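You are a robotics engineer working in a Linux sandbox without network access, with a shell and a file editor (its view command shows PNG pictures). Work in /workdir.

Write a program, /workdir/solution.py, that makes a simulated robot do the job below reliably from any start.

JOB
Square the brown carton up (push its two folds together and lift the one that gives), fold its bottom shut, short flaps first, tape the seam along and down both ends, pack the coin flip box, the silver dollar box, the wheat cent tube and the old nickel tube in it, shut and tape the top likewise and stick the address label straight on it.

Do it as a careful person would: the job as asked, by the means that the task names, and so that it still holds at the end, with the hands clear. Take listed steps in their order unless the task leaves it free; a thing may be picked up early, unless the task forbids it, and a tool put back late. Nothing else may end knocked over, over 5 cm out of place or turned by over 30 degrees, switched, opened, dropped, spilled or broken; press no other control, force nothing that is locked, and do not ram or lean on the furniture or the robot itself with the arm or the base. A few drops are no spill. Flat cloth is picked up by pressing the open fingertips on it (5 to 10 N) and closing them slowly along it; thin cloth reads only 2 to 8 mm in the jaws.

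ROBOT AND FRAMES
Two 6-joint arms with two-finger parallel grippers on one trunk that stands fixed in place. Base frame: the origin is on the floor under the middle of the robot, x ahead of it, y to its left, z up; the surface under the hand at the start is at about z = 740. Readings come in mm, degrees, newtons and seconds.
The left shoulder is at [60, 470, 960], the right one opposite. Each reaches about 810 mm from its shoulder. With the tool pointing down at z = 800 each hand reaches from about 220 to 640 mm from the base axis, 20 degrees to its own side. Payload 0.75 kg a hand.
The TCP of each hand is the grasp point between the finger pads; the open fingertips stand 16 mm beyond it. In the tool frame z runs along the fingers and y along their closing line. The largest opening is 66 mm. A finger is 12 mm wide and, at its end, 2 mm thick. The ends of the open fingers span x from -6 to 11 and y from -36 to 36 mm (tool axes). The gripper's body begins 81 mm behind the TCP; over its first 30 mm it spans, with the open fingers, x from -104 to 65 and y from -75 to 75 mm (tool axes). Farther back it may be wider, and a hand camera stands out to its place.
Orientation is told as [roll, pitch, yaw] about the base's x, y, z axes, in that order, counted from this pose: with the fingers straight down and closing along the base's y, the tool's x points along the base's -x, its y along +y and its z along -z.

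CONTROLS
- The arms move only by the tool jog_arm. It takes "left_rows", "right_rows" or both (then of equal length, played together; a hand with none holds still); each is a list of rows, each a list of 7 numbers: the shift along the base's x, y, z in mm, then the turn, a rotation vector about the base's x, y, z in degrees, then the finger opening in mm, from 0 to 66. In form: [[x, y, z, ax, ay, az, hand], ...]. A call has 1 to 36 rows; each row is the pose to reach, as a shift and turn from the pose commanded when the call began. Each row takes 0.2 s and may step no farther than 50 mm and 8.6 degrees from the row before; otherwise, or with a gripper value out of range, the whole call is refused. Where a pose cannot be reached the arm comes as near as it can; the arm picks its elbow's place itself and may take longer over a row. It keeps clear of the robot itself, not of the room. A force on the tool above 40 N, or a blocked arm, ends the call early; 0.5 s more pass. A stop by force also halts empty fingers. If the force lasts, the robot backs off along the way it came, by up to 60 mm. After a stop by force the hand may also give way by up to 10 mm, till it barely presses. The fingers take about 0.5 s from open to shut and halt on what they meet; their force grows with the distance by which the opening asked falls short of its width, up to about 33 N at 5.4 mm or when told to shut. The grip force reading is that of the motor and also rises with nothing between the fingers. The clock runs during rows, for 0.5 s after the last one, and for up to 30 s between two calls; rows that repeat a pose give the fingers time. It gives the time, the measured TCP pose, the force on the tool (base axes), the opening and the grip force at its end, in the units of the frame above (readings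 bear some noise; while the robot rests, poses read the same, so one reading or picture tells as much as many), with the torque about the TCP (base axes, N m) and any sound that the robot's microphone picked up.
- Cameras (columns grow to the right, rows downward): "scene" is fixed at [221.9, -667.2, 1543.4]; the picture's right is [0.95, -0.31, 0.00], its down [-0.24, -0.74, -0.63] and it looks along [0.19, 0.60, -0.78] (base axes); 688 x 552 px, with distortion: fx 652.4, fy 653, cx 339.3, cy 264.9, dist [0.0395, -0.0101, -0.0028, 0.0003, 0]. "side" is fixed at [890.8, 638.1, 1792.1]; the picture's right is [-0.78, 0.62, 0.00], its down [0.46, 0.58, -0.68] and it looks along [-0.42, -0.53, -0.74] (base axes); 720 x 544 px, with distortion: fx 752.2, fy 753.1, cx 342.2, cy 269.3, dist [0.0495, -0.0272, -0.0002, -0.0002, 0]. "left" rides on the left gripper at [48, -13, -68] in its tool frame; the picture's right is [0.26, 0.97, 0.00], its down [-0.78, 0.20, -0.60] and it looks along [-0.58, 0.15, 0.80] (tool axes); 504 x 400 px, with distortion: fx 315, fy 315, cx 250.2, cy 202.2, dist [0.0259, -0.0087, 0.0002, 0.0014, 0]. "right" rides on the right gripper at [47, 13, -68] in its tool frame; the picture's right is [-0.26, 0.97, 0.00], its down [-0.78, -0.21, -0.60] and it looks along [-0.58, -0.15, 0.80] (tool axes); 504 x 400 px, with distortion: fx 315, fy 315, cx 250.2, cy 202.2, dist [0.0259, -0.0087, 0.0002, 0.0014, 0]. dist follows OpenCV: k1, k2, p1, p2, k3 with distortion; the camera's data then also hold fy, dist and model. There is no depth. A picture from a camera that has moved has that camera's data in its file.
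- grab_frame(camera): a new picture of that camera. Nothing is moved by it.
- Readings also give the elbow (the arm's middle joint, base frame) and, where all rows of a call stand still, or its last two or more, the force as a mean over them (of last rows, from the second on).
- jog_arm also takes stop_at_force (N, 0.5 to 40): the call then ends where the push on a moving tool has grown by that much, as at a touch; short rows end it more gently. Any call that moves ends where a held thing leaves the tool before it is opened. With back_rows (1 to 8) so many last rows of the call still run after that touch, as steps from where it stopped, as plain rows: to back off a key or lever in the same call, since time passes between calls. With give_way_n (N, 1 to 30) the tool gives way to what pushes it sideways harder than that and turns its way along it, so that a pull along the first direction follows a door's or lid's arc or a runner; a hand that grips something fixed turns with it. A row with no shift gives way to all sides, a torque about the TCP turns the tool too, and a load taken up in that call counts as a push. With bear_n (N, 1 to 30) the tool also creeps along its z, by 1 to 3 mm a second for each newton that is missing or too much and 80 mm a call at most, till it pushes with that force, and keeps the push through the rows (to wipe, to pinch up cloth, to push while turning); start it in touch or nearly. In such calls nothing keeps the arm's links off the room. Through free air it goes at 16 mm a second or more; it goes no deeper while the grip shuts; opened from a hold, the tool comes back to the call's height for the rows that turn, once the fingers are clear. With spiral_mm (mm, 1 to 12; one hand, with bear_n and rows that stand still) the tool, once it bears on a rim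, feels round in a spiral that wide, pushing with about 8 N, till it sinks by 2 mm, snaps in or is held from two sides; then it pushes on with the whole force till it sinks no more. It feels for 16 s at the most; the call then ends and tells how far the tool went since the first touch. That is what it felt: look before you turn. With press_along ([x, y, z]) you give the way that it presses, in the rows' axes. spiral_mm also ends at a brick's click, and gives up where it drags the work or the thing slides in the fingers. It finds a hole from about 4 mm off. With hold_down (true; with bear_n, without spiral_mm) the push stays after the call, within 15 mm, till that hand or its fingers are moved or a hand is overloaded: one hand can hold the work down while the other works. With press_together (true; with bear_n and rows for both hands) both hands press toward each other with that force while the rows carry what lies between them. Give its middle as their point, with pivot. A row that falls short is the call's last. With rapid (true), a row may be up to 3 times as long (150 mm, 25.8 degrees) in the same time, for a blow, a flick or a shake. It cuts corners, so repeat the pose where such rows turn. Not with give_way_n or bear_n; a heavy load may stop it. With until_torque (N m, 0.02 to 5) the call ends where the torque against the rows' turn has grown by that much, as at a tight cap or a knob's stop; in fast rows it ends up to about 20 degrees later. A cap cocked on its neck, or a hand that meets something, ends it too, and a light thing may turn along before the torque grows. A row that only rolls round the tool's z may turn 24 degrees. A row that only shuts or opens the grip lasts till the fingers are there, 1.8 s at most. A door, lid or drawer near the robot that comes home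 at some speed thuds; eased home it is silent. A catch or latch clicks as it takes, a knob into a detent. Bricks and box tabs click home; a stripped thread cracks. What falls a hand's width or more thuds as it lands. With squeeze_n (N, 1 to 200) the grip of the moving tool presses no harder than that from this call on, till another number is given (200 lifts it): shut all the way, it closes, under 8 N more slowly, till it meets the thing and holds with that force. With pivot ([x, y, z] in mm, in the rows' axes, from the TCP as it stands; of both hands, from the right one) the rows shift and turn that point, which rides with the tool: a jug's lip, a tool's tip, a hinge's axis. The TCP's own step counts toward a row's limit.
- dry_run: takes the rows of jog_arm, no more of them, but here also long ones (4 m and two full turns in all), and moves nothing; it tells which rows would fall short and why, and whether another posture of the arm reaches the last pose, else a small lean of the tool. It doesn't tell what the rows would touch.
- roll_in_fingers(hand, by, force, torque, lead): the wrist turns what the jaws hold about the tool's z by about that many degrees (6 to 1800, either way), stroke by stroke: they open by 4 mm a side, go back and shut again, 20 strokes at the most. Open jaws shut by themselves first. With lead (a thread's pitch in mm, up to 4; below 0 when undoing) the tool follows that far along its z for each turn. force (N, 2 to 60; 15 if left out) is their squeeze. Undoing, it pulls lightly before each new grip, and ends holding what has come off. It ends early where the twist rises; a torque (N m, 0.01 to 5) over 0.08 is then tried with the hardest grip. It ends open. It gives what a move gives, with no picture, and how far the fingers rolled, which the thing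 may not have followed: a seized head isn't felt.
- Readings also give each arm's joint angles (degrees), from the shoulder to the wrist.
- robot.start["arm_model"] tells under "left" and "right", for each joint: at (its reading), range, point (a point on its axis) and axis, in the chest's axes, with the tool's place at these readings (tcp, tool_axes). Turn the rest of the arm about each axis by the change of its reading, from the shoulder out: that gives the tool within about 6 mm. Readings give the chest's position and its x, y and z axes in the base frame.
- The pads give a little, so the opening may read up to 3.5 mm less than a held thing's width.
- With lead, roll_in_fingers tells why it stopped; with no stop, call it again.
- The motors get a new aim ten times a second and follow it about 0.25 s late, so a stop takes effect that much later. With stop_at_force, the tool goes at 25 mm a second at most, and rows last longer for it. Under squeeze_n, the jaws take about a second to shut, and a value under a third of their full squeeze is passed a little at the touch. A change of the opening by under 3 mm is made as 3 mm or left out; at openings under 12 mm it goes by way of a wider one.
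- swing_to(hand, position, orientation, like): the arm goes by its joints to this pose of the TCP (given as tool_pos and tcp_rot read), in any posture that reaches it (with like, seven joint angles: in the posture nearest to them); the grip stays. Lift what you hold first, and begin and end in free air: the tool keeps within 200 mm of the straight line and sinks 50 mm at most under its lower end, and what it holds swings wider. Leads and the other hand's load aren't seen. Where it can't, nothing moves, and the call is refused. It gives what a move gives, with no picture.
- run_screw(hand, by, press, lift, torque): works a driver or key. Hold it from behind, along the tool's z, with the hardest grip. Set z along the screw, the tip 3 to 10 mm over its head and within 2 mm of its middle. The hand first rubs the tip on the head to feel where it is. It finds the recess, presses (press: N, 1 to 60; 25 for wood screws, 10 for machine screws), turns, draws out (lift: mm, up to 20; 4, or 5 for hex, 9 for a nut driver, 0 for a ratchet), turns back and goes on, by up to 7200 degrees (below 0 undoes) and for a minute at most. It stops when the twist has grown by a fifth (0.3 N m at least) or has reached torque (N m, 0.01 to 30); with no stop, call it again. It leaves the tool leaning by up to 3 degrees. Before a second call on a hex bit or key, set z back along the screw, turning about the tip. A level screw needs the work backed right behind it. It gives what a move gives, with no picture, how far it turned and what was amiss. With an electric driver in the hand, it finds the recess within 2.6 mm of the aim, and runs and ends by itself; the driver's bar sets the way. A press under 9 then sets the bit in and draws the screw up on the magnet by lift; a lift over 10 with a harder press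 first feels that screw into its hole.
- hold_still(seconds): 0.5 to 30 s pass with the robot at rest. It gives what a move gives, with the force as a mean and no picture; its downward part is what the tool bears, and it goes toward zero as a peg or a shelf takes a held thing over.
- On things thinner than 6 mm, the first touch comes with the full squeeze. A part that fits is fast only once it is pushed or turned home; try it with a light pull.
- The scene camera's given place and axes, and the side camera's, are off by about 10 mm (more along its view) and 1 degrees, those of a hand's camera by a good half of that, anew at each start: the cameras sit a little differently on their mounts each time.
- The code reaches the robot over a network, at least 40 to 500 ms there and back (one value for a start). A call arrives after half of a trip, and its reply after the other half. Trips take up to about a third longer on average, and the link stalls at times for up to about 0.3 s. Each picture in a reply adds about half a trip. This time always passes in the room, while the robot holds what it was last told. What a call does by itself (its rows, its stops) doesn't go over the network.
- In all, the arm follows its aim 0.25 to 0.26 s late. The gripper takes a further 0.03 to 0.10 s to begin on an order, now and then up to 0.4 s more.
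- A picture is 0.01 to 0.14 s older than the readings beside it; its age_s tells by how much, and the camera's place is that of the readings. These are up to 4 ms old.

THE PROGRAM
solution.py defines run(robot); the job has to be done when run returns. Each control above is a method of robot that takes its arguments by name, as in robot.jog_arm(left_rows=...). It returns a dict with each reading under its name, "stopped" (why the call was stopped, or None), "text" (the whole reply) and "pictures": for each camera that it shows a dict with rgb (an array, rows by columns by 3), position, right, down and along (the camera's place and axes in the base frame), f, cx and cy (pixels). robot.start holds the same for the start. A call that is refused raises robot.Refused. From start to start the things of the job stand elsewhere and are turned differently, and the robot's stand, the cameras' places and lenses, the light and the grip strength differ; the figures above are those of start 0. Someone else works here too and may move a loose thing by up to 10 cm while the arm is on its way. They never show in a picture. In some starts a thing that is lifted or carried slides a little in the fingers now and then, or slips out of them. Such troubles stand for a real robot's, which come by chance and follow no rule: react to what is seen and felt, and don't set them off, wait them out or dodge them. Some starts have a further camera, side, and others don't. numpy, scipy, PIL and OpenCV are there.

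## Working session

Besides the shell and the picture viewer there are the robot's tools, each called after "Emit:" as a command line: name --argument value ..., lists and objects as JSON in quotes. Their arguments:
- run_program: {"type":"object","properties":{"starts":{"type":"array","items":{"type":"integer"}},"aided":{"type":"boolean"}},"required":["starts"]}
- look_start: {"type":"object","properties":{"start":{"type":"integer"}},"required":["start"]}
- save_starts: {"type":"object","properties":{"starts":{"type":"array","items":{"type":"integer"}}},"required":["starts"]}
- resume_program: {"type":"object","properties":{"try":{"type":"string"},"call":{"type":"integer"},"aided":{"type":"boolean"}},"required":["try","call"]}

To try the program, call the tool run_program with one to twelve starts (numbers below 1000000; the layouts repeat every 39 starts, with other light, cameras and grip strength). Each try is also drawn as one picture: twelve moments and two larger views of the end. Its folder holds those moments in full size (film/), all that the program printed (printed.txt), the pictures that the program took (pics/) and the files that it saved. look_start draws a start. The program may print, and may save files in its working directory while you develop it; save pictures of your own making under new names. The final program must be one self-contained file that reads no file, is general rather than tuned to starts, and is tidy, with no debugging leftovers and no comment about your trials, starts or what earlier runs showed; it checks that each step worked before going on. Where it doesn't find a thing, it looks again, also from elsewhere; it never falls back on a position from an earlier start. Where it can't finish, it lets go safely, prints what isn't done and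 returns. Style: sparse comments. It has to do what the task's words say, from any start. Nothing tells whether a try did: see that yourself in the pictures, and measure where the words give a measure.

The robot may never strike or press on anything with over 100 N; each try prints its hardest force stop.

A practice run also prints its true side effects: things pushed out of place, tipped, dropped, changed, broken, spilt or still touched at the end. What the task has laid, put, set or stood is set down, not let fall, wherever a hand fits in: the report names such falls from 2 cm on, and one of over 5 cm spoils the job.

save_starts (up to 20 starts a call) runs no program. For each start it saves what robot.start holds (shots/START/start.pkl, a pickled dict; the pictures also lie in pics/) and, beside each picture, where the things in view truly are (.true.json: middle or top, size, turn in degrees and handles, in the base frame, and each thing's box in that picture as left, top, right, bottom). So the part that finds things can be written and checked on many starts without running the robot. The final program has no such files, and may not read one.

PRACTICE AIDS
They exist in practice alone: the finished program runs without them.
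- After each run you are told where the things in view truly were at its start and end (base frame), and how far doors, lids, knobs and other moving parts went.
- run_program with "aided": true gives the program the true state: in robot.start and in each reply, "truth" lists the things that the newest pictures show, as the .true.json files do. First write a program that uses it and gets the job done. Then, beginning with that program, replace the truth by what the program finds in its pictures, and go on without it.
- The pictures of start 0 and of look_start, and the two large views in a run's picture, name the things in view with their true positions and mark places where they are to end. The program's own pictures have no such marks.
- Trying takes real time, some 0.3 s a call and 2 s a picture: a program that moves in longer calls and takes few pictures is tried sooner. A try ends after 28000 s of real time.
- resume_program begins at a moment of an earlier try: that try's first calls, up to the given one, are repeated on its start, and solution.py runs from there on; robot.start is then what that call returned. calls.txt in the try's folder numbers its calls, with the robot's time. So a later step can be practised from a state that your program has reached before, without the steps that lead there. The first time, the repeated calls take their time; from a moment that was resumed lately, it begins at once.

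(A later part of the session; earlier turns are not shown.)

Emit:
run_program --starts '[325,328,336,337,338,339,340,341,342,343,344,345]'

```text
start 325: the program ran to its end; ended at 1563 s after 656 calls; force stops 0; side effects: none; picture: runs/124_start325/film.png
truly, at the start (base frame, mm): brown carton middle [429.0, -141.0, 742.0], turned -108.0 degrees; coin flip box middle [391.0, 61.0, 768.0], turned -99.0 degrees; brown carton inside top [389.0, -128.0, 818.0], turned -108.0 degrees; silver dollar box middle [300.0, 75.0, 761.0], turned -99.0 degrees; wheat cent tube middle [370.0, 210.0, 762.0], turned -99.0 degrees; old nickel tube middle [361.0, 150.0, 762.0], turned -99.0 degrees; address label middle [517.0, 120.0, 815.0], turned -97.0 degrees; goods board middle [357.0, 129.0, 744.0], turned -99.0 degrees; brown carton front bottom flap middle [347.0, -114.0, 742.0], turned to 0.0 degrees (shut 90.0, open 0.0); brown carton left bottom flap middle [362.0, -82.0, 748.0], turned to 0.0 degrees (shut 90.0, open 0.0); brown carton back bottom flap middle [300.0, -256.0, 751.0], turned to 0.0 degrees (shut 90.0, open 0.0); brown carton left wall middle [440.0, -108.0, 748.0], turned to 2.0 degrees (shut 90.0, open 0.0); brown carton back wall middle [381.0, -283.0, 751.0], turned to 178.0 degrees (shut 90.0, open 0.0); brown carton right bottom flap middle [292.0, -291.0, 744.0], turned to -0.0 degrees (shut 90.0, open 0.0); label feeder middle [543.0, 117.0, 777.0], turned -97.0 degrees; brown carton right wall middle [370.0, -317.0, 744.0], turned to 2.0 degrees (shut 90.0, open 0.0)
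truly, at the end (base frame, mm): brown carton middle [368.0, -210.0, 790.0], turned 129.0 degrees; address label middle [410.0, -178.0, 840.0], turned -140.0 degrees; red tape gun middle [456.0, -533.0, 769.0], turned 6.0 degrees; brown carton left top flap middle [474.0, -219.0, 834.0], turned to 90.0 degrees (shut 90.0, open 0.0); brown carton front top flap middle [398.0, -186.0, 838.0], turned to 90.3 degrees (shut 90.0, open 0.0); brown carton left wall middle [498.0, -248.0, 790.0], turned to 89.8 degrees (shut 90.0, open 0.0)
truly, parts that move: brown carton front bottom flap turns from 90 (shut) to 0 (open) degrees: 0 at the start, -1.6 to 90.3 on the way, 90 at the end; brown carton left bottom flap turns from 90 (shut) to 0 (open) degrees: 0 at the start, -1.2 to 156.2 on the way, 89.7 at the end; brown carton back bottom flap turns from 90 (shut) to 0 (open) degrees: 0 at the start, -1.7 to 90.3 on the way, 90 at the end; brown carton left wall turns from 90 (shut) to 0 (open) degrees: 2 at the start, 2 to 135 on the way, 89.8 at the end; brown carton back wall turns from 90 (shut) to 0 (open) degrees: 178 at the start, 45 to 178 on the way, 90.2 at the end; brown carton right bottom flap turns from 90 (shut) to 0 (open) degrees: -0 at the start, -1.5 to 154 on the way, 89.7 at the end; brown carton right wall turns from 90 (shut) to 0 (open) degrees: 2 at the start, 2 to 135 on the way, 89.8 at the end; brown carton left top flap turns from 90 (shut) to 0 (open) degrees: 0 at the start, -2.2 to 139.8 on the way, 90 at the end

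start 328: the program ran to its end; ended at 1472 s after 587 calls; force stops 0; side effects: none; picture: runs/124_start328/film.png
truly, at the start (base frame, mm): brown carton middle [502.0, -216.0, 742.0], turned -89.0 degrees; coin flip box middle [338.0, 143.0, 768.0], turned 119.0 degrees; brown carton inside top [460.0, -216.0, 818.0], turned -89.0 degrees; silver dollar box middle [418.0, 187.0, 761.0], turned 119.0 degrees; wheat cent tube middle [445.0, 37.0, 762.0], turned 119.0 degrees; old nickel tube middle [416.0, 90.0, 762.0], turned 119.0 degrees; address label middle [609.0, 70.0, 815.0], turned -56.0 degrees; brown carton left bottom flap middle [420.0, -181.0, 748.0], turned to 0.0 degrees (shut 90.0, open 0.0); brown carton front bottom flap middle [416.0, -217.0, 742.0], turned to 0.0 degrees (shut 90.0, open 0.0); brown carton left wall middle [502.0, -181.0, 748.0], turned to 2.0 degrees (shut 90.0, open 0.0); brown carton back bottom flap middle [417.0, -366.0, 751.0], turned to 0.0 degrees (shut 90.0, open 0.0); brown carton left top flap middle [584.0, -180.0, 748.0], turned to 0.0 degrees (shut 90.0, open 0.0); brown carton back wall middle [504.0, -366.0, 751.0], turned to 178.0 degrees (shut 90.0, open 0.0); brown carton front top flap middle [589.0, -215.0, 742.0], turned to 0.0 degrees (shut 90.0, open 0.0); brown carton right bottom flap middle [422.0, -401.0, 744.0], turned to -0.0 degrees (shut 90.0, open 0.0); goods board middle [406.0, 109.0, 744.0], turned 119.0 degrees
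truly, at the end (base frame, mm): brown carton middle [352.0, -234.0, 790.0], turned 126.0 degrees; address label middle [395.0, -204.0, 840.0], turned -143.0 degrees; red tape gun middle [522.0, -572.0, 769.0], turned 11.0 degrees; brown carton left top flap middle [457.0, -247.0, 834.0], turned to 90.0 degrees (shut 90.0, open 0.0); brown carton front top flap middle [383.0, -212.0, 838.0], turned to 90.3 degrees (shut 90.0, open 0.0); brown carton left wall middle [480.0, -278.0, 790.0], turned to 89.4 degrees (shut 90.0, open 0.0); brown carton back top flap middle [444.0, -164.0, 838.0], turned to 90.1 degrees (shut 90.0, open 0.0)
truly, parts that move: brown carton left bottom flap turns from 90 (shut) to 0 (open) degrees: 0 at the start, -1.7 to 153.3 on the way, 89.7 at the end; brown carton front bottom flap turns from 90 (shut) to 0 (open) degrees: 0 at the start, -0.9 to 90.3 on the way, 90 at the end; brown carton left wall turns from 90 (shut) to 0 (open) degrees: 2 at the start, 2 to 135 on the way, 89.4 at the end; brown carton back bottom flap turns from 90 (shut) to 0 (open) degrees: 0 at the start, -1.7 to 90.4 on the way, 90 at the end; brown carton left top flap turns from 90 (shut) to 0 (open) degrees: 0 at the start, -2.2 to 139.9 on the way, 90 at the end; brown carton back wall turns from 90 (shut) to 0 (open) degrees: 178 at the start, 45 to 178 on the way, 90.6 at the end; brown carton front top flap turns from 90 (shut) to 0 (open) degrees: 0 at the start, -1.5 to 90.4 on the way, 90.3 at the end; brown carton right bottom flap turns from 90 (shut) to 0 (open) degrees: -0 at the start, -1 to 153.9 on the way, 89.7 at the end

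start 336: the program ran to its end; ended at 1158 s after 527 calls; force stops 0; side effects: none; picture: runs/124_start336/film.png
truly, at the start (base frame, mm): brown carton middle [442.0, -166.0, 742.0], turned -85.0 degrees; coin flip box middle [300.0, 156.0, 768.0], turned 109.0 degrees; brown carton inside top [400.0, -170.0, 818.0], turned -85.0 degrees; silver dollar box middle [387.0, 185.0, 761.0], turned 109.0 degrees; wheat cent tube middle [387.0, 34.0, 762.0], turned 109.0 degrees; old nickel tube middle [368.0, 90.0, 762.0], turned 109.0 degrees; address label middle [540.0, 78.0, 815.0], turned -83.0 degrees; goods board middle [361.0, 111.0, 744.0], turned 109.0 degrees; brown carton left bottom flap middle [357.0, -138.0, 748.0], turned to 0.0 degrees (shut 90.0, open 0.0); brown carton front bottom flap middle [356.0, -173.0, 742.0], turned to 0.0 degrees (shut 90.0, open 0.0); brown carton left wall middle [439.0, -131.0, 748.0], turned to 2.0 degrees (shut 90.0, open 0.0); label feeder middle [566.0, 81.0, 777.0], turned -83.0 degrees; brown carton back bottom flap middle [368.0, -323.0, 751.0], turned to 0.0 degrees (shut 90.0, open 0.0); brown carton left top flap middle [521.0, -125.0, 748.0], turned to 0.0 degrees (shut 90.0, open 0.0); brown carton front top flap middle [528.0, -159.0, 742.0], turned to 0.0 degrees (shut 90.0, open 0.0); brown carton back wall middle [454.0, -316.0, 751.0], turned to 178.0 degrees (shut 90.0, open 0.0)
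truly, at the end (base frame, mm): brown carton middle [344.0, -227.0, 790.0], turned 122.0 degrees; address label middle [389.0, -202.0, 840.0], turned -148.0 degrees; red tape gun middle [444.0, -581.0, 769.0], turned -3.0 degrees; brown carton left top flap middle [448.0, -248.0, 834.0], turned to 90.0 degrees (shut 90.0, open 0.0); brown carton left wall middle [468.0, -280.0, 790.0], turned to 89.8 degrees (shut 90.0, open 0.0); brown carton front top flap middle [376.0, -206.0, 838.0], turned to 90.3 degrees (shut 90.0, open 0.0); brown carton back top flap middle [441.0, -165.0, 838.0], turned to 90.1 degrees (shut 90.0, open 0.0)
truly, parts that move: brown carton left bottom flap turns from 90 (shut) to 0 (open) degrees: 0 at the start, 0 to 156.8 on the way, 89.7 at the end; brown carton front bottom flap turns from 90 (shut) to 0 (open) degrees: 0 at the start, -0.9 to 90.3 on the way, 90 at the end; brown carton left wall turns from 90 (shut) to 0 (open) degrees: 2 at the start, 2 to 135 on the way, 89.8 at the end; brown carton back bottom flap turns from 90 (shut) to 0 (open) degrees: 0 at the start, -1.6 to 90.3 on the way, 90 at the end; brown carton left top flap turns from 90 (shut) to 0 (open) degrees: 0 at the start, -1.8 to 139.7 on the way, 90 at the end; brown carton front top flap turns from 90 (shut) to 0 (open) degrees: 0 at the start, 0 to 90.4 on the way, 90.3 at the end; brown carton back wall turns from 90 (shut) to 0 (open) degrees: 178 at the start, 45 to 178 on the way, 90.2 at the end; brown carton right bottom flap turns from 90 (shut) to 0 (open) degrees: -0 at the start, -1.5 to 156.7 on the way, 89.7 at the end

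start 337: the program ran to its end; ended at 1342 s after 571 calls; force stops 0; side effects: none; picture: runs/124_start337/film.png
truly, at the start (base frame, mm): brown carton middle [395.0, -117.0, 742.0], turned -105.0 degrees; coin flip box middle [393.0, 109.0, 768.0], turned -77.0 degrees; brown carton inside top [354.0, -106.0, 818.0], turned -105.0 degrees; silver dollar box middle [303.0, 89.0, 761.0], turned -77.0 degrees; wheat cent tube middle [318.0, 240.0, 762.0], turned -77.0 degrees; old nickel tube middle [332.0, 182.0, 762.0], turned -77.0 degrees; address label middle [501.0, 195.0, 815.0], turned -80.0 degrees; goods board middle [336.0, 160.0, 744.0], turned -77.0 degrees; label feeder middle [527.0, 200.0, 777.0], turned -80.0 degrees; brown carton left bottom flap middle [324.0, -62.0, 748.0], turned to 0.0 degrees (shut 90.0, open 0.0); brown carton front bottom flap middle [312.0, -95.0, 742.0], turned to 0.0 degrees (shut 90.0, open 0.0); brown carton back bottom flap middle [274.0, -240.0, 751.0], turned to 0.0 degrees (shut 90.0, open 0.0); brown carton left wall middle [404.0, -83.0, 748.0], turned to 2.0 degrees (shut 90.0, open 0.0); brown carton back wall middle [358.0, -262.0, 751.0], turned to 178.0 degrees (shut 90.0, open 0.0); brown carton right bottom flap middle [269.0, -275.0, 744.0], turned to -0.0 degrees (shut 90.0, open 0.0); brown carton left top flap middle [484.0, -104.0, 748.0], turned to 0.0 degrees (shut 90.0, open 0.0)
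truly, at the end (base frame, mm): brown carton middle [320.0, -232.0, 790.0], turned 123.0 degrees; address label middle [364.0, -200.0, 840.0], turned -147.0 degrees; red tape gun middle [363.0, -544.0, 769.0], turned 8.0 degrees; brown carton left top flap middle [425.0, -250.0, 834.0], turned to 90.0 degrees (shut 90.0, open 0.0); brown carton left wall middle [446.0, -282.0, 790.0], turned to 89.5 degrees (shut 90.0, open 0.0); brown carton front top flap middle [352.0, -211.0, 838.0], turned to 90.3 degrees (shut 90.0, open 0.0); brown carton back top flap middle [416.0, -167.0, 838.0], turned to 90.1 degrees (shut 90.0, open 0.0); label feeder middle [527.0, 200.0, 777.0], turned -80.0 degrees
truly, parts that move: brown carton left bottom flap turns from 90 (shut) to 0 (open) degrees: 0 at the start, -2.3 to 154.6 on the way, 89.7 at the end; brown carton front bottom flap turns from 90 (shut) to 0 (open) degrees: 0 at the start, -0.3 to 90.4 on the way, 90 at the end; brown carton back bottom flap turns from 90 (shut) to 0 (open) degrees: 0 at the start, -2.2 to 90.4 on the way, 90.1 at the end; brown carton left wall turns from 90 (shut) to 0 (open) degrees: 2 at the start, 2 to 135 on the way, 89.5 at the end; brown carton back wall turns from 90 (shut) to 0 (open) degrees: 178 at the start, 45 to 178 on the way, 90.5 at the end; brown carton right bottom flap turns from 90 (shut) to 0 (open) degrees: -0 at the start, -1 to 154.7 on the way, 89.7 at the end; brown carton left top flap turns from 90 (shut) to 0 (open) degrees: 0 at the start, -2.3 to 139.7 on the way, 90 at the end; brown carton front top flap turns from 90 (shut) to 0 (open) degrees: 0 at the start, -0.3 to 90.4 on the way, 90.3 at the end

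start 338: the program ran to its end; ended at 1401 s after 586 calls; force stops 0; side effects: none; picture: runs/124_start338/film.png
truly, at the start (base frame, mm): brown carton middle [500.0, -223.0, 742.0], turned -102.0 degrees; coin flip box middle [472.0, 123.0, 768.0], turned -103.0 degrees; brown carton inside top [459.0, -214.0, 818.0], turned -102.0 degrees; silver dollar box middle [383.0, 144.0, 761.0], turned -103.0 degrees; wheat cent tube middle [463.0, 273.0, 762.0], turned -103.0 degrees; old nickel tube middle [449.0, 215.0, 762.0], turned -103.0 degrees; address label middle [622.0, 49.0, 815.0], turned -70.0 degrees; brown carton left bottom flap middle [426.0, -172.0, 748.0], turned to 0.0 degrees (shut 90.0, open 0.0); brown carton front bottom flap middle [416.0, -205.0, 742.0], turned to 0.0 degrees (shut 90.0, open 0.0); brown carton back bottom flap middle [385.0, -352.0, 751.0], turned to 0.0 degrees (shut 90.0, open 0.0); brown carton left wall middle [507.0, -188.0, 748.0], turned to 2.0 degrees (shut 90.0, open 0.0); brown carton right bottom flap middle [382.0, -387.0, 744.0], turned to -0.0 degrees (shut 90.0, open 0.0); brown carton back wall middle [470.0, -369.0, 751.0], turned to 178.0 degrees (shut 90.0, open 0.0); brown carton right wall middle [462.0, -404.0, 744.0], turned to 2.0 degrees (shut 90.0, open 0.0); brown carton left top flap middle [588.0, -205.0, 748.0], turned to 0.0 degrees (shut 90.0, open 0.0); brown carton front top flap middle [585.0, -240.0, 742.0], turned to 0.0 degrees (shut 90.0, open 0.0)
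truly, at the end (base frame, mm): brown carton middle [374.0, -206.0, 790.0], turned 127.0 degrees; address label middle [412.0, -169.0, 840.0], turned -141.0 degrees; red tape gun middle [502.0, -626.0, 769.0], turned 32.0 degrees; brown carton left top flap middle [479.0, -217.0, 834.0], turned to 90.0 degrees (shut 90.0, open 0.0); brown carton front top flap middle [404.0, -182.0, 838.0], turned to 90.3 degrees (shut 90.0, open 0.0); brown carton left wall middle [502.0, -247.0, 790.0], turned to 89.4 degrees (shut 90.0, open 0.0); goods board middle [444.0, 194.0, 744.0], turned -103.0 degrees
truly, parts that move: brown carton left bottom flap turns from 90 (shut) to 0 (open) degrees: 0 at the start, -1.6 to 155.1 on the way, 89.7 at the end; brown carton front bottom flap turns from 90 (shut) to 0 (open) degrees: 0 at the start, -0.2 to 90.3 on the way, 90.1 at the end; brown carton back bottom flap turns from 90 (shut) to 0 (open) degrees: 0 at the start, -1.6 to 90.3 on the way, 90 at the end; brown carton left wall turns from 90 (shut) to 0 (open) degrees: 2 at the start, 2 to 135 on the way, 89.4 at the end; brown carton right bottom flap turns from 90 (shut) to 0 (open) degrees: -0 at the start, -1 to 154.4 on the way, 89.7 at the end; brown carton back wall turns from 90 (shut) to 0 (open) degrees: 178 at the start, 45 to 178 on the way, 90.6 at the end; brown carton right wall turns from 90 (shut) to 0 (open) degrees: 2 at the start, 2 to 135 on the way, 89.4 at the end; brown carton left top flap turns from 90 (shut) to 0 (open) degrees: 0 at the start, -2.6 to 139.9 on the way, 90 at the end

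start 339: the program ran to its end; ended at 1222 s after 556 calls; force stops 0; side effects: none; picture: runs/124_start339/film.png
truly, at the start (base frame, mm): brown carton middle [494.0, -34.0, 742.0], turned -99.0 degrees; coin flip box middle [366.0, 314.0, 768.0], turned 85.0 degrees; brown carton inside top [452.0, -28.0, 818.0], turned -99.0 degrees; silver dollar box middle [457.0, 307.0, 761.0], turned 85.0 degrees; wheat cent tube middle [397.0, 167.0, 762.0], turned 85.0 degrees; old nickel tube middle [402.0, 227.0, 762.0], turned 85.0 degrees; address label middle [592.0, 255.0, 815.0], turned -77.0 degrees; brown carton front bottom flap middle [408.0, -21.0, 742.0], turned to 0.0 degrees (shut 90.0, open 0.0); brown carton left bottom flap middle [418.0, 13.0, 748.0], turned to 0.0 degrees (shut 90.0, open 0.0); brown carton back bottom flap middle [386.0, -169.0, 751.0], turned to 0.0 degrees (shut 90.0, open 0.0); goods board middle [404.0, 249.0, 744.0], turned 85.0 degrees; brown carton left wall middle [499.0, 1.0, 748.0], turned to 2.0 degrees (shut 90.0, open 0.0); brown carton back wall middle [471.0, -182.0, 751.0], turned to 178.0 degrees (shut 90.0, open 0.0); label feeder middle [617.0, 261.0, 777.0], turned -77.0 degrees; brown carton left top flap middle [581.0, -12.0, 748.0], turned to 0.0 degrees (shut 90.0, open 0.0); brown carton front top flap middle [579.0, -47.0, 742.0], turned to 0.0 degrees (shut 90.0, open 0.0)
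truly, at the end (base frame, mm): brown carton middle [371.0, -198.0, 790.0], turned 128.0 degrees; address label middle [410.0, -163.0, 840.0], turned -142.0 degrees; red tape gun middle [517.0, -389.0, 769.0], turned 19.0 degrees; brown carton left top flap middle [477.0, -209.0, 834.0], turned to 90.0 degrees (shut 90.0, open 0.0); brown carton front top flap middle [401.0, -174.0, 838.0], turned to 90.3 degrees (shut 90.0, open 0.0); goods board middle [404.0, 249.0, 744.0], turned 85.0 degrees; brown carton left wall middle [500.0, -239.0, 790.0], turned to 89.5 degrees (shut 90.0, open 0.0); label feeder middle [617.0, 261.0, 777.0], turned -77.0 degrees
truly, parts that move: brown carton front bottom flap turns from 90 (shut) to 0 (open) degrees: 0 at the start, -0.4 to 90.3 on the way, 90 at the end; brown carton left bottom flap turns from 90 (shut) to 0 (open) degrees: 0 at the start, 0 to 154.8 on the way, 89.7 at the end; brown carton back bottom flap turns from 90 (shut) to 0 (open) degrees: 0 at the start, -3 to 90.3 on the way, 90 at the end; brown carton left wall turns from 90 (shut) to 0 (open) degrees: 2 at the start, 2 to 135 on the way, 89.5 at the end; brown carton back wall turns from 90 (shut) to 0 (open) degrees: 178 at the start, 45 to 178 on the way, 90.5 at the end; brown carton left top flap turns from 90 (shut) to 0 (open) degrees: 0 at the start, -1.3 to 139.7 on the way, 90 at the end; brown carton front top flap turns from 90 (shut) to 0 (open) degrees: 0 at the start, -1.6 to 90.5 on the way, 90.3 at the end; brown carton back top flap turns from 90 (shut) to 0 (open) degrees: 0 at the start, -3.4 to 90.4 on the way, 90.1 at the end

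start 340: the program ran to its end; ended at 1186 s after 538 calls; force stops 0; side effects: none; picture: runs/124_start340/film.png
truly, at the start (base frame, mm): brown carton middle [396.0, -164.0, 742.0], turned -71.0 degrees; coin flip box middle [298.0, 253.0, 768.0], turned 86.0 degrees; brown carton inside top [356.0, -178.0, 818.0], turned -71.0 degrees; silver dollar box middle [390.0, 247.0, 761.0], turned 86.0 degrees; wheat cent tube middle [333.0, 107.0, 762.0], turned 86.0 degrees; old nickel tube middle [336.0, 167.0, 762.0], turned 86.0 degrees; address label middle [524.0, 65.0, 815.0], turned -69.0 degrees; brown carton left wall middle [385.0, -131.0, 748.0], turned to 2.0 degrees (shut 90.0, open 0.0); brown carton left bottom flap middle [307.0, -158.0, 748.0], turned to 0.0 degrees (shut 90.0, open 0.0); brown carton front bottom flap middle [315.0, -192.0, 742.0], turned to 0.0 degrees (shut 90.0, open 0.0); brown carton left top flap middle [463.0, -104.0, 748.0], turned to 0.0 degrees (shut 90.0, open 0.0); brown carton front top flap middle [478.0, -136.0, 742.0], turned to 0.0 degrees (shut 90.0, open 0.0); brown carton back wall middle [445.0, -306.0, 751.0], turned to 178.0 degrees (shut 90.0, open 0.0); brown carton back bottom flap middle [364.0, -334.0, 751.0], turned to 0.0 degrees (shut 90.0, open 0.0); brown carton back top flap middle [527.0, -277.0, 751.0], turned to 0.0 degrees (shut 90.0, open 0.0); brown carton right wall middle [457.0, -339.0, 744.0], turned to 2.0 degrees (shut 90.0, open 0.0)
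truly, at the end (base frame, mm): brown carton middle [359.0, -215.0, 790.0], turned 130.0 degrees; address label middle [401.0, -185.0, 840.0], turned -140.0 degrees; red tape gun middle [436.0, -601.0, 769.0], turned -7.0 degrees; brown carton left top flap middle [464.0, -223.0, 834.0], turned to 90.0 degrees (shut 90.0, open 0.0); brown carton front top flap middle [388.0, -191.0, 838.0], turned to 90.3 degrees (shut 90.0, open 0.0); brown carton left wall middle [489.0, -252.0, 790.0], turned to 89.4 degrees (shut 90.0, open 0.0); goods board middle [338.0, 189.0, 744.0], turned 86.0 degrees
truly, parts that move: brown carton left wall turns from 90 (shut) to 0 (open) degrees: 2 at the start, 2 to 135 on the way, 89.4 at the end; brown carton left bottom flap turns from 90 (shut) to 0 (open) degrees: 0 at the start, -1 to 155.2 on the way, 89.7 at the end; brown carton front bottom flap turns from 90 (shut) to 0 (open) degrees: 0 at the start, -1.1 to 90.4 on the way, 90.1 at the end; brown carton left top flap turns from 90 (shut) to 0 (open) degrees: 0 at the start, -1.1 to 140 on the way, 90 at the end; brown carton front top flap turns from 90 (shut) to 0 (open) degrees: 0 at the start, 0 to 90.4 on the way, 90.3 at the end; brown carton back wall turns from 90 (shut) to 0 (open) degrees: 178 at the start, 45 to 178 on the way, 90.6 at the end; brown carton back bottom flap turns from 90 (shut) to 0 (open) degrees: 0 at the start, -1.7 to 90.4 on the way, 90 at the end; brown carton back top flap turns from 90 (shut) to 0 (open) degrees: 0 at the start, -5.3 to 90.3 on the way, 90.1 at the end

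start 341: the program ran to its end; ended at 1189 s after 535 calls; force stops 0; side effects: none; picture: runs/124_start341/film.png
truly, at the start (base frame, mm): brown carton middle [409.0, -163.0, 742.0], turned -92.0 degrees; coin flip box middle [302.0, 215.0, 768.0], turned 101.0 degrees; brown carton inside top [367.0, -161.0, 818.0], turned -92.0 degrees; silver dollar box middle [392.0, 233.0, 761.0], turned 101.0 degrees; wheat cent tube middle [373.0, 83.0, 762.0], turned 101.0 degrees; old nickel tube middle [361.0, 142.0, 762.0], turned 101.0 degrees; address label middle [547.0, 97.0, 815.0], turned -116.0 degrees; goods board middle [357.0, 163.0, 744.0], turned 101.0 degrees; label feeder middle [570.0, 85.0, 777.0], turned -116.0 degrees; brown carton left bottom flap middle [328.0, -124.0, 748.0], turned to 0.0 degrees (shut 90.0, open 0.0); brown carton front bottom flap middle [323.0, -159.0, 742.0], turned to 0.0 degrees (shut 90.0, open 0.0); brown carton left wall middle [411.0, -128.0, 748.0], turned to 2.0 degrees (shut 90.0, open 0.0); brown carton back bottom flap middle [317.0, -309.0, 751.0], turned to 0.0 degrees (shut 90.0, open 0.0); brown carton left top flap middle [493.0, -131.0, 748.0], turned to 0.0 degrees (shut 90.0, open 0.0); brown carton back wall middle [403.0, -313.0, 751.0], turned to 178.0 degrees (shut 90.0, open 0.0); brown carton right bottom flap middle [319.0, -344.0, 744.0], turned to -0.0 degrees (shut 90.0, open 0.0)
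truly, at the end (base frame, mm): brown carton middle [359.0, -206.0, 790.0], turned 128.0 degrees; address label middle [400.0, -176.0, 840.0], turned -142.0 degrees; red tape gun middle [432.0, -595.0, 769.0], turned 2.0 degrees; brown carton left top flap middle [464.0, -217.0, 834.0], turned to 90.0 degrees (shut 90.0, open 0.0); brown carton front top flap middle [389.0, -183.0, 838.0], turned to 90.3 degrees (shut 90.0, open 0.0); brown carton left wall middle [488.0, -247.0, 790.0], turned to 89.5 degrees (shut 90.0, open 0.0)
truly, parts that move: brown carton left bottom flap turns from 90 (shut) to 0 (open) degrees: 0 at the start, 0 to 153 on the way, 89.7 at the end; brown carton front bottom flap turns from 90 (shut) to 0 (open) degrees: 0 at the start, -0.1 to 90.3 on the way, 90 at the end; brown carton left wall turns from 90 (shut) to 0 (open) degrees: 2 at the start, 2 to 135 on the way, 89.5 at the end; brown carton back bottom flap turns from 90 (shut) to 0 (open) degrees: 0 at the start, -1.6 to 90.4 on the way, 90 at the end; brown carton left top flap turns from 90 (shut) to 0 (open) degrees: 0 at the start, -1.6 to 139.7 on the way, 90 at the end; brown carton back wall turns from 90 (shut) to 0 (open) degrees: 178 at the start, 45 to 178 on the way, 90.5 at the end; brown carton right bottom flap turns from 90 (shut) to 0 (open) degrees: -0 at the start, -0.3 to 153.5 on the way, 89.7 at the end; brown carton front top flap turns from 90 (shut) to 0 (open) degrees: 0 at the start, 0 to 90.4 on the way, 90.3 at the end

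start 342: the program ran to its end; ended at 1164 s after 543 calls; force stops 0; side effects: none; picture: runs/124_start342/film.png
truly, at the start (base frame, mm): brown carton middle [449.0, -133.0, 742.0], turned -122.0 degrees; coin flip box middle [414.0, 137.0, 768.0], turned -85.0 degrees; brown carton inside top [414.0, -111.0, 818.0], turned -122.0 degrees; silver dollar box middle [323.0, 129.0, 761.0], turned -85.0 degrees; wheat cent tube middle [359.0, 277.0, 762.0], turned -85.0 degrees; old nickel tube middle [364.0, 217.0, 762.0], turned -85.0 degrees; address label middle [566.0, 196.0, 815.0], turned -97.0 degrees; brown carton left bottom flap middle [399.0, -59.0, 748.0], turned to 0.0 degrees (shut 90.0, open 0.0); brown carton front bottom flap middle [376.0, -87.0, 742.0], turned to 0.0 degrees (shut 90.0, open 0.0); brown carton left wall middle [468.0, -104.0, 748.0], turned to 2.0 degrees (shut 90.0, open 0.0); brown carton back bottom flap middle [296.0, -213.0, 751.0], turned to 0.0 degrees (shut 90.0, open 0.0); goods board middle [365.0, 195.0, 744.0], turned -85.0 degrees; brown carton back wall middle [369.0, -260.0, 751.0], turned to 178.0 degrees (shut 90.0, open 0.0); brown carton right bottom flap middle [280.0, -245.0, 744.0], turned to -0.0 degrees (shut 90.0, open 0.0); label feeder middle [592.0, 193.0, 777.0], turned -97.0 degrees; brown carton left top flap middle [538.0, -148.0, 748.0], turned to 0.0 degrees (shut 90.0, open 0.0)
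truly, at the end (base frame, mm): brown carton middle [373.0, -208.0, 790.0], turned 127.0 degrees; address label middle [414.0, -174.0, 840.0], turned -142.0 degrees; red tape gun middle [453.0, -477.0, 769.0], turned 34.0 degrees; brown carton left top flap middle [478.0, -220.0, 834.0], turned to 90.0 degrees (shut 90.0, open 0.0); brown carton front top flap middle [403.0, -185.0, 838.0], turned to 90.3 degrees (shut 90.0, open 0.0); brown carton left wall middle [502.0, -250.0, 790.0], turned to 89.6 degrees (shut 90.0, open 0.0); goods board middle [365.0, 195.0, 744.0], turned -85.0 degrees; label feeder middle [591.0, 193.0, 777.0], turned -97.0 degrees
truly, parts that move: brown carton left bottom flap turns from 90 (shut) to 0 (open) degrees: 0 at the start, -2.3 to 155.2 on the way, 89.7 at the end; brown carton front bottom flap turns from 90 (shut) to 0 (open) degrees: 0 at the start, -1.5 to 90.3 on the way, 90 at the end; brown carton left wall turns from 90 (shut) to 0 (open) degrees: 2 at the start, 2 to 135 on the way, 89.6 at the end; brown carton back bottom flap turns from 90 (shut) to 0 (open) degrees: 0 at the start, -2 to 90.3 on the way, 90 at the end; brown carton back wall turns from 90 (shut) to 0 (open) degrees: 178 at the start, 45 to 178 on the way, 90.4 at the end; brown carton right bottom flap turns from 90 (shut) to 0 (open) degrees: -0 at the start, -1.2 to 153.5 on the way, 89.7 at the end; brown carton left top flap turns from 90 (shut) to 0 (open) degrees: 0 at the start, -2.9 to 139.7 on the way, 90 at the end; brown carton front top flap turns from 90 (shut) to 0 (open) degrees: 0 at the start, -0.3 to 90.4 on the way, 90.3 at the end

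start 343: the program ran to its end; ended at 1331 s after 551 calls; force stops 0; side effects: none; picture: runs/124_start343/film.png
truly, at the start (base frame, mm): brown carton middle [429.0, -88.0, 742.0], turned -93.0 degrees; coin flip box middle [398.0, 153.0, 768.0], turned -84.0 degrees; brown carton inside top [387.0, -85.0, 818.0], turned -93.0 degrees; silver dollar box middle [307.0, 143.0, 761.0], turned -84.0 degrees; wheat cent tube middle [339.0, 291.0, 762.0], turned -84.0 degrees; old nickel tube middle [346.0, 232.0, 762.0], turned -84.0 degrees; address label middle [545.0, 162.0, 815.0], turned -81.0 degrees; goods board middle [348.0, 210.0, 744.0], turned -84.0 degrees; label feeder middle [571.0, 166.0, 777.0], turned -81.0 degrees; brown carton left bottom flap middle [349.0, -48.0, 748.0], turned to 0.0 degrees (shut 90.0, open 0.0); brown carton front bottom flap middle [343.0, -83.0, 742.0], turned to 0.0 degrees (shut 90.0, open 0.0); brown carton back bottom flap middle [335.0, -233.0, 751.0], turned to 0.0 degrees (shut 90.0, open 0.0); brown carton left wall middle [431.0, -53.0, 748.0], turned to 2.0 degrees (shut 90.0, open 0.0); brown carton right bottom flap middle [337.0, -268.0, 744.0], turned to -0.0 degrees (shut 90.0, open 0.0); brown carton back wall middle [421.0, -237.0, 751.0], turned to 178.0 degrees (shut 90.0, open 0.0); brown carton left top flap middle [514.0, -57.0, 748.0], turned to 0.0 degrees (shut 90.0, open 0.0)
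truly, at the end (base frame, mm): brown carton middle [379.0, -209.0, 790.0], turned 130.0 degrees; address label middle [419.0, -172.0, 840.0], turned -139.0 degrees; red tape gun middle [462.0, -540.0, 769.0], turned 7.0 degrees; brown carton left top flap middle [485.0, -215.0, 834.0], turned to 90.0 degrees (shut 90.0, open 0.0); brown carton front top flap middle [408.0, -184.0, 838.0], turned to 90.3 degrees (shut 90.0, open 0.0); brown carton left wall middle [510.0, -244.0, 790.0], turned to 89.5 degrees (shut 90.0, open 0.0); goods board middle [348.0, 210.0, 744.0], turned -84.0 degrees
truly, parts that move: brown carton left bottom flap turns from 90 (shut) to 0 (open) degrees: 0 at the start, -3.2 to 155.9 on the way, 89.7 at the end; brown carton front bottom flap turns from 90 (shut) to 0 (open) degrees: 0 at the start, -1.9 to 90.3 on the way, 90 at the end; brown carton back bottom flap turns from 90 (shut) to 0 (open) degrees: 0 at the start, -1.6 to 90.3 on the way, 90 at the end; brown carton left wall turns from 90 (shut) to 0 (open) degrees: 2 at the start, 2 to 135 on the way, 89.5 at the end; brown carton right bottom flap turns from 90 (shut) to 0 (open) degrees: -0 at the start, -1.1 to 155.6 on the way, 89.7 at the end; brown carton back wall turns from 90 (shut) to 0 (open) degrees: 178 at the start, 45 to 178 on the way, 90.5 at the end; brown carton left top flap turns from 90 (shut) to 0 (open) degrees: 0 at the start, -1.7 to 139.7 on the way, 90 at the end; brown carton right wall turns from 90 (shut) to 0 (open) degrees: 2 at the start, 2 to 135 on the way, 89.5 at the end

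start 344: the program ran to its end; ended at 1657 s after 655 calls; force stops 0; side effects: none; picture: runs/124_start344/film.png
truly, at the start (base frame, mm): brown carton middle [430.0, -169.0, 742.0], turned -110.0 degrees; coin flip box middle [362.0, 212.0, 768.0], turned 60.0 degrees; brown carton inside top [390.0, -154.0, 818.0], turned -110.0 degrees; silver dollar box middle [442.0, 166.0, 761.0], turned 60.0 degrees; wheat cent tube middle [328.0, 65.0, 762.0], turned 60.0 degrees; old nickel tube middle [358.0, 117.0, 762.0], turned 60.0 degrees; address label middle [554.0, 27.0, 815.0], turned -90.0 degrees; brown carton left bottom flap middle [365.0, -107.0, 748.0], turned to 0.0 degrees (shut 90.0, open 0.0); brown carton front bottom flap middle [349.0, -139.0, 742.0], turned to 0.0 degrees (shut 90.0, open 0.0); brown carton left wall middle [442.0, -136.0, 748.0], turned to 2.0 degrees (shut 90.0, open 0.0); goods board middle [369.0, 136.0, 744.0], turned 60.0 degrees; brown carton back bottom flap middle [297.0, -280.0, 751.0], turned to 0.0 degrees (shut 90.0, open 0.0); brown carton back wall middle [378.0, -309.0, 751.0], turned to 178.0 degrees (shut 90.0, open 0.0); brown carton right bottom flap middle [289.0, -314.0, 744.0], turned to -0.0 degrees (shut 90.0, open 0.0); brown carton left top flap middle [519.0, -164.0, 748.0], turned to 0.0 degrees (shut 90.0, open 0.0); brown carton front top flap middle [511.0, -199.0, 742.0], turned to 0.0 degrees (shut 90.0, open 0.0)
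truly, at the end (base frame, mm): brown carton middle [375.0, -218.0, 790.0], turned 124.0 degrees; address label middle [419.0, -187.0, 840.0], turned -146.0 degrees; red tape gun middle [483.0, -594.0, 769.0], turned 7.0 degrees; brown carton left top flap middle [480.0, -236.0, 834.0], turned to 90.0 degrees (shut 90.0, open 0.0); brown carton front top flap middle [407.0, -197.0, 838.0], turned to 90.3 degrees (shut 90.0, open 0.0); brown carton left wall middle [501.0, -267.0, 790.0], turned to 89.5 degrees (shut 90.0, open 0.0); brown carton back top flap middle [470.0, -153.0, 838.0], turned to 90.1 degrees (shut 90.0, open 0.0)
truly, parts that move: brown carton left bottom flap turns from 90 (shut) to 0 (open) degrees: 0 at the start, -0.5 to 154.6 on the way, 89.7 at the end; brown carton front bottom flap turns from 90 (shut) to 0 (open) degrees: 0 at the start, -1.3 to 90.3 on the way, 90 at the end; brown carton left wall turns from 90 (shut) to 0 (open) degrees: 2 at the start, 2 to 135 on the way, 89.5 at the end; brown carton back bottom flap turns from 90 (shut) to 0 (open) degrees: 0 at the start, -1.7 to 90.3 on the way, 90 at the end; brown carton back wall turns from 90 (shut) to 0 (open) degrees: 178 at the start, 45 to 178 on the way, 90.5 at the end; brown carton right bottom flap turns from 90 (shut) to 0 (open) degrees: -0 at the start, -0 to 153.6 on the way, 89.7 at the end; brown carton left top flap turns from 90 (shut) to 0 (open) degrees: 0 at the start, -4.4 to 139.7 on the way, 90 at the end; brown carton front top flap turns from 90 (shut) to 0 (open) degrees: 0 at the start, -1.6 to 90.3 on the way, 90.3 at the end

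start 345: the program ran to its end; ended at 1474 s after 553 calls; force stops 0; side effects: none; picture: runs/124_start345/film.png
truly, at the start (base frame, mm): brown carton middle [479.0, -84.0, 742.0], turned -77.0 degrees; coin flip box middle [456.0, 189.0, 768.0], turned 0.0 degrees; brown carton inside top [438.0, -93.0, 818.0], turned -77.0 degrees; silver dollar box middle [456.0, 97.0, 761.0], turned 0.0 degrees; wheat cent tube middle [312.0, 145.0, 762.0], turned 0.0 degrees; old nickel tube middle [372.0, 145.0, 762.0], turned 0.0 degrees; address label middle [623.0, 147.0, 815.0], turned -111.0 degrees; goods board middle [394.0, 144.0, 744.0], turned 0.0 degrees; brown carton left bottom flap middle [391.0, -67.0, 748.0], turned to 0.0 degrees (shut 90.0, open 0.0); brown carton front bottom flap middle [394.0, -102.0, 742.0], turned to 0.0 degrees (shut 90.0, open 0.0); brown carton left wall middle [471.0, -49.0, 748.0], turned to 2.0 degrees (shut 90.0, open 0.0); brown carton back bottom flap middle [427.0, -249.0, 751.0], turned to 0.0 degrees (shut 90.0, open 0.0); brown carton right bottom flap middle [438.0, -282.0, 744.0], turned to -0.0 degrees (shut 90.0, open 0.0); brown carton back wall middle [511.0, -230.0, 751.0], turned to 178.0 degrees (shut 90.0, open 0.0); brown carton left top flap middle [552.0, -31.0, 748.0], turned to 0.0 degrees (shut 90.0, open 0.0); brown carton front top flap middle [563.0, -65.0, 742.0], turned to 0.0 degrees (shut 90.0, open 0.0)
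truly, at the end (base frame, mm): brown carton middle [368.0, -210.0, 790.0], turned 127.0 degrees; address label middle [411.0, -179.0, 840.0], turned -142.0 degrees; red tape gun middle [468.0, -531.0, 769.0], turned 19.0 degrees; brown carton left top flap middle [473.0, -222.0, 834.0], turned to 90.0 degrees (shut 90.0, open 0.0); brown carton front top flap middle [399.0, -187.0, 838.0], turned to 90.3 degrees (shut 90.0, open 0.0); brown carton left wall middle [497.0, -252.0, 790.0], turned to 89.4 degrees (shut 90.0, open 0.0)
truly, parts that move: brown carton left bottom flap turns from 90 (shut) to 0 (open) degrees: 0 at the start, -2 to 155.5 on the way, 89.7 at the end; brown carton front bottom flap turns from 90 (shut) to 0 (open) degrees: 0 at the start, -2.1 to 90.3 on the way, 90.1 at the end; brown carton left wall turns from 90 (shut) to 0 (open) degrees: 2 at the start, 2 to 135 on the way, 89.4 at the end; brown carton back bottom flap turns from 90 (shut) to 0 (open) degrees: 0 at the start, -1.6 to 90.4 on the way, 90 at the end; brown carton right bottom flap turns from 90 (shut) to 0 (open) degrees: -0 at the start, -2.5 to 154.2 on the way, 89.7 at the end; brown carton back wall turns from 90 (shut) to 0 (open) degrees: 178 at the start, 45 to 178 on the way, 90.6 at the end; brown carton left top flap turns from 90 (shut) to 0 (open) degrees: 0 at the start, -2.7 to 139.7 on the way, 90 at the end; brown carton front top flap turns from 90 (shut) to 0 (open) degrees: 0 at the start, -0.6 to 90.3 on the way, 90.3 at the end
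```

```bash
cd /workdir && cat runs/124_start*/printed.txt | wc -c && python3 tools/verify.py 123 324 326 327 329 330 331 332 334 335; python3 - <<'E'
import cv2,numpy as np
cv2.imwrite('/workdir/v/c.jpg',cv2.resize(np.vstack([cv2.imread(f'/workdir/v/{n}.jpg') for n in 'ab']),None,fx=.75,fy=.75,interpolation=cv2.INTER_AREA),[1,88])
E
echo; python3 tools/verify.py 124; cmp solution.py /tmp/solution_124.py && cmp solution.py runs/124_start345/solution.py && echo same; for d in runs/123_start* runs/124_start*; do echo -n "$(ls $d/pics | grep -c 'side.png') "; done
```

```text
0
324 strips: bottom 1 top 1 looks inside 4
326 strips: bottom 1 top 2 looks inside 4
327 strips: bottom 1 top 1 looks inside 4
329 strips: bottom 1 top 1 looks inside 4
330 strips: bottom 1 top 1 looks inside 4
331 strips: bottom 2 top 1 looks inside 4
332 strips: bottom 1 top 1 looks inside 4
334 strips: bottom 1 top 1 looks inside 4
335 strips: bottom 2 top 1 looks inside 4

325 strips: bottom 1 top 2 looks inside 4
328 strips: bottom 1 top 1 looks inside 4
336 strips: bottom 1 top 1 looks inside 4
337 strips: bottom 1 top 1 looks inside 4
338 strips: bottom 1 top 1 looks inside 5
339 strips: bottom 1 top 1 looks inside 4
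340 strips: bottom 1 top 1 looks inside 4
341 strips: bottom 1 top 1 looks inside 4
342 strips: bottom 1 top 1 looks inside 4
343 strips: bottom 1 top 1 looks inside 4
344 strips: bottom 1 top 2 looks inside 4
345 strips: bottom 1 top 1 looks inside 4
same
62 97 52 55 18 49 57 56 69 62 51 57 60 53 46 53 55 50 49 49 49 51 61 51 
```

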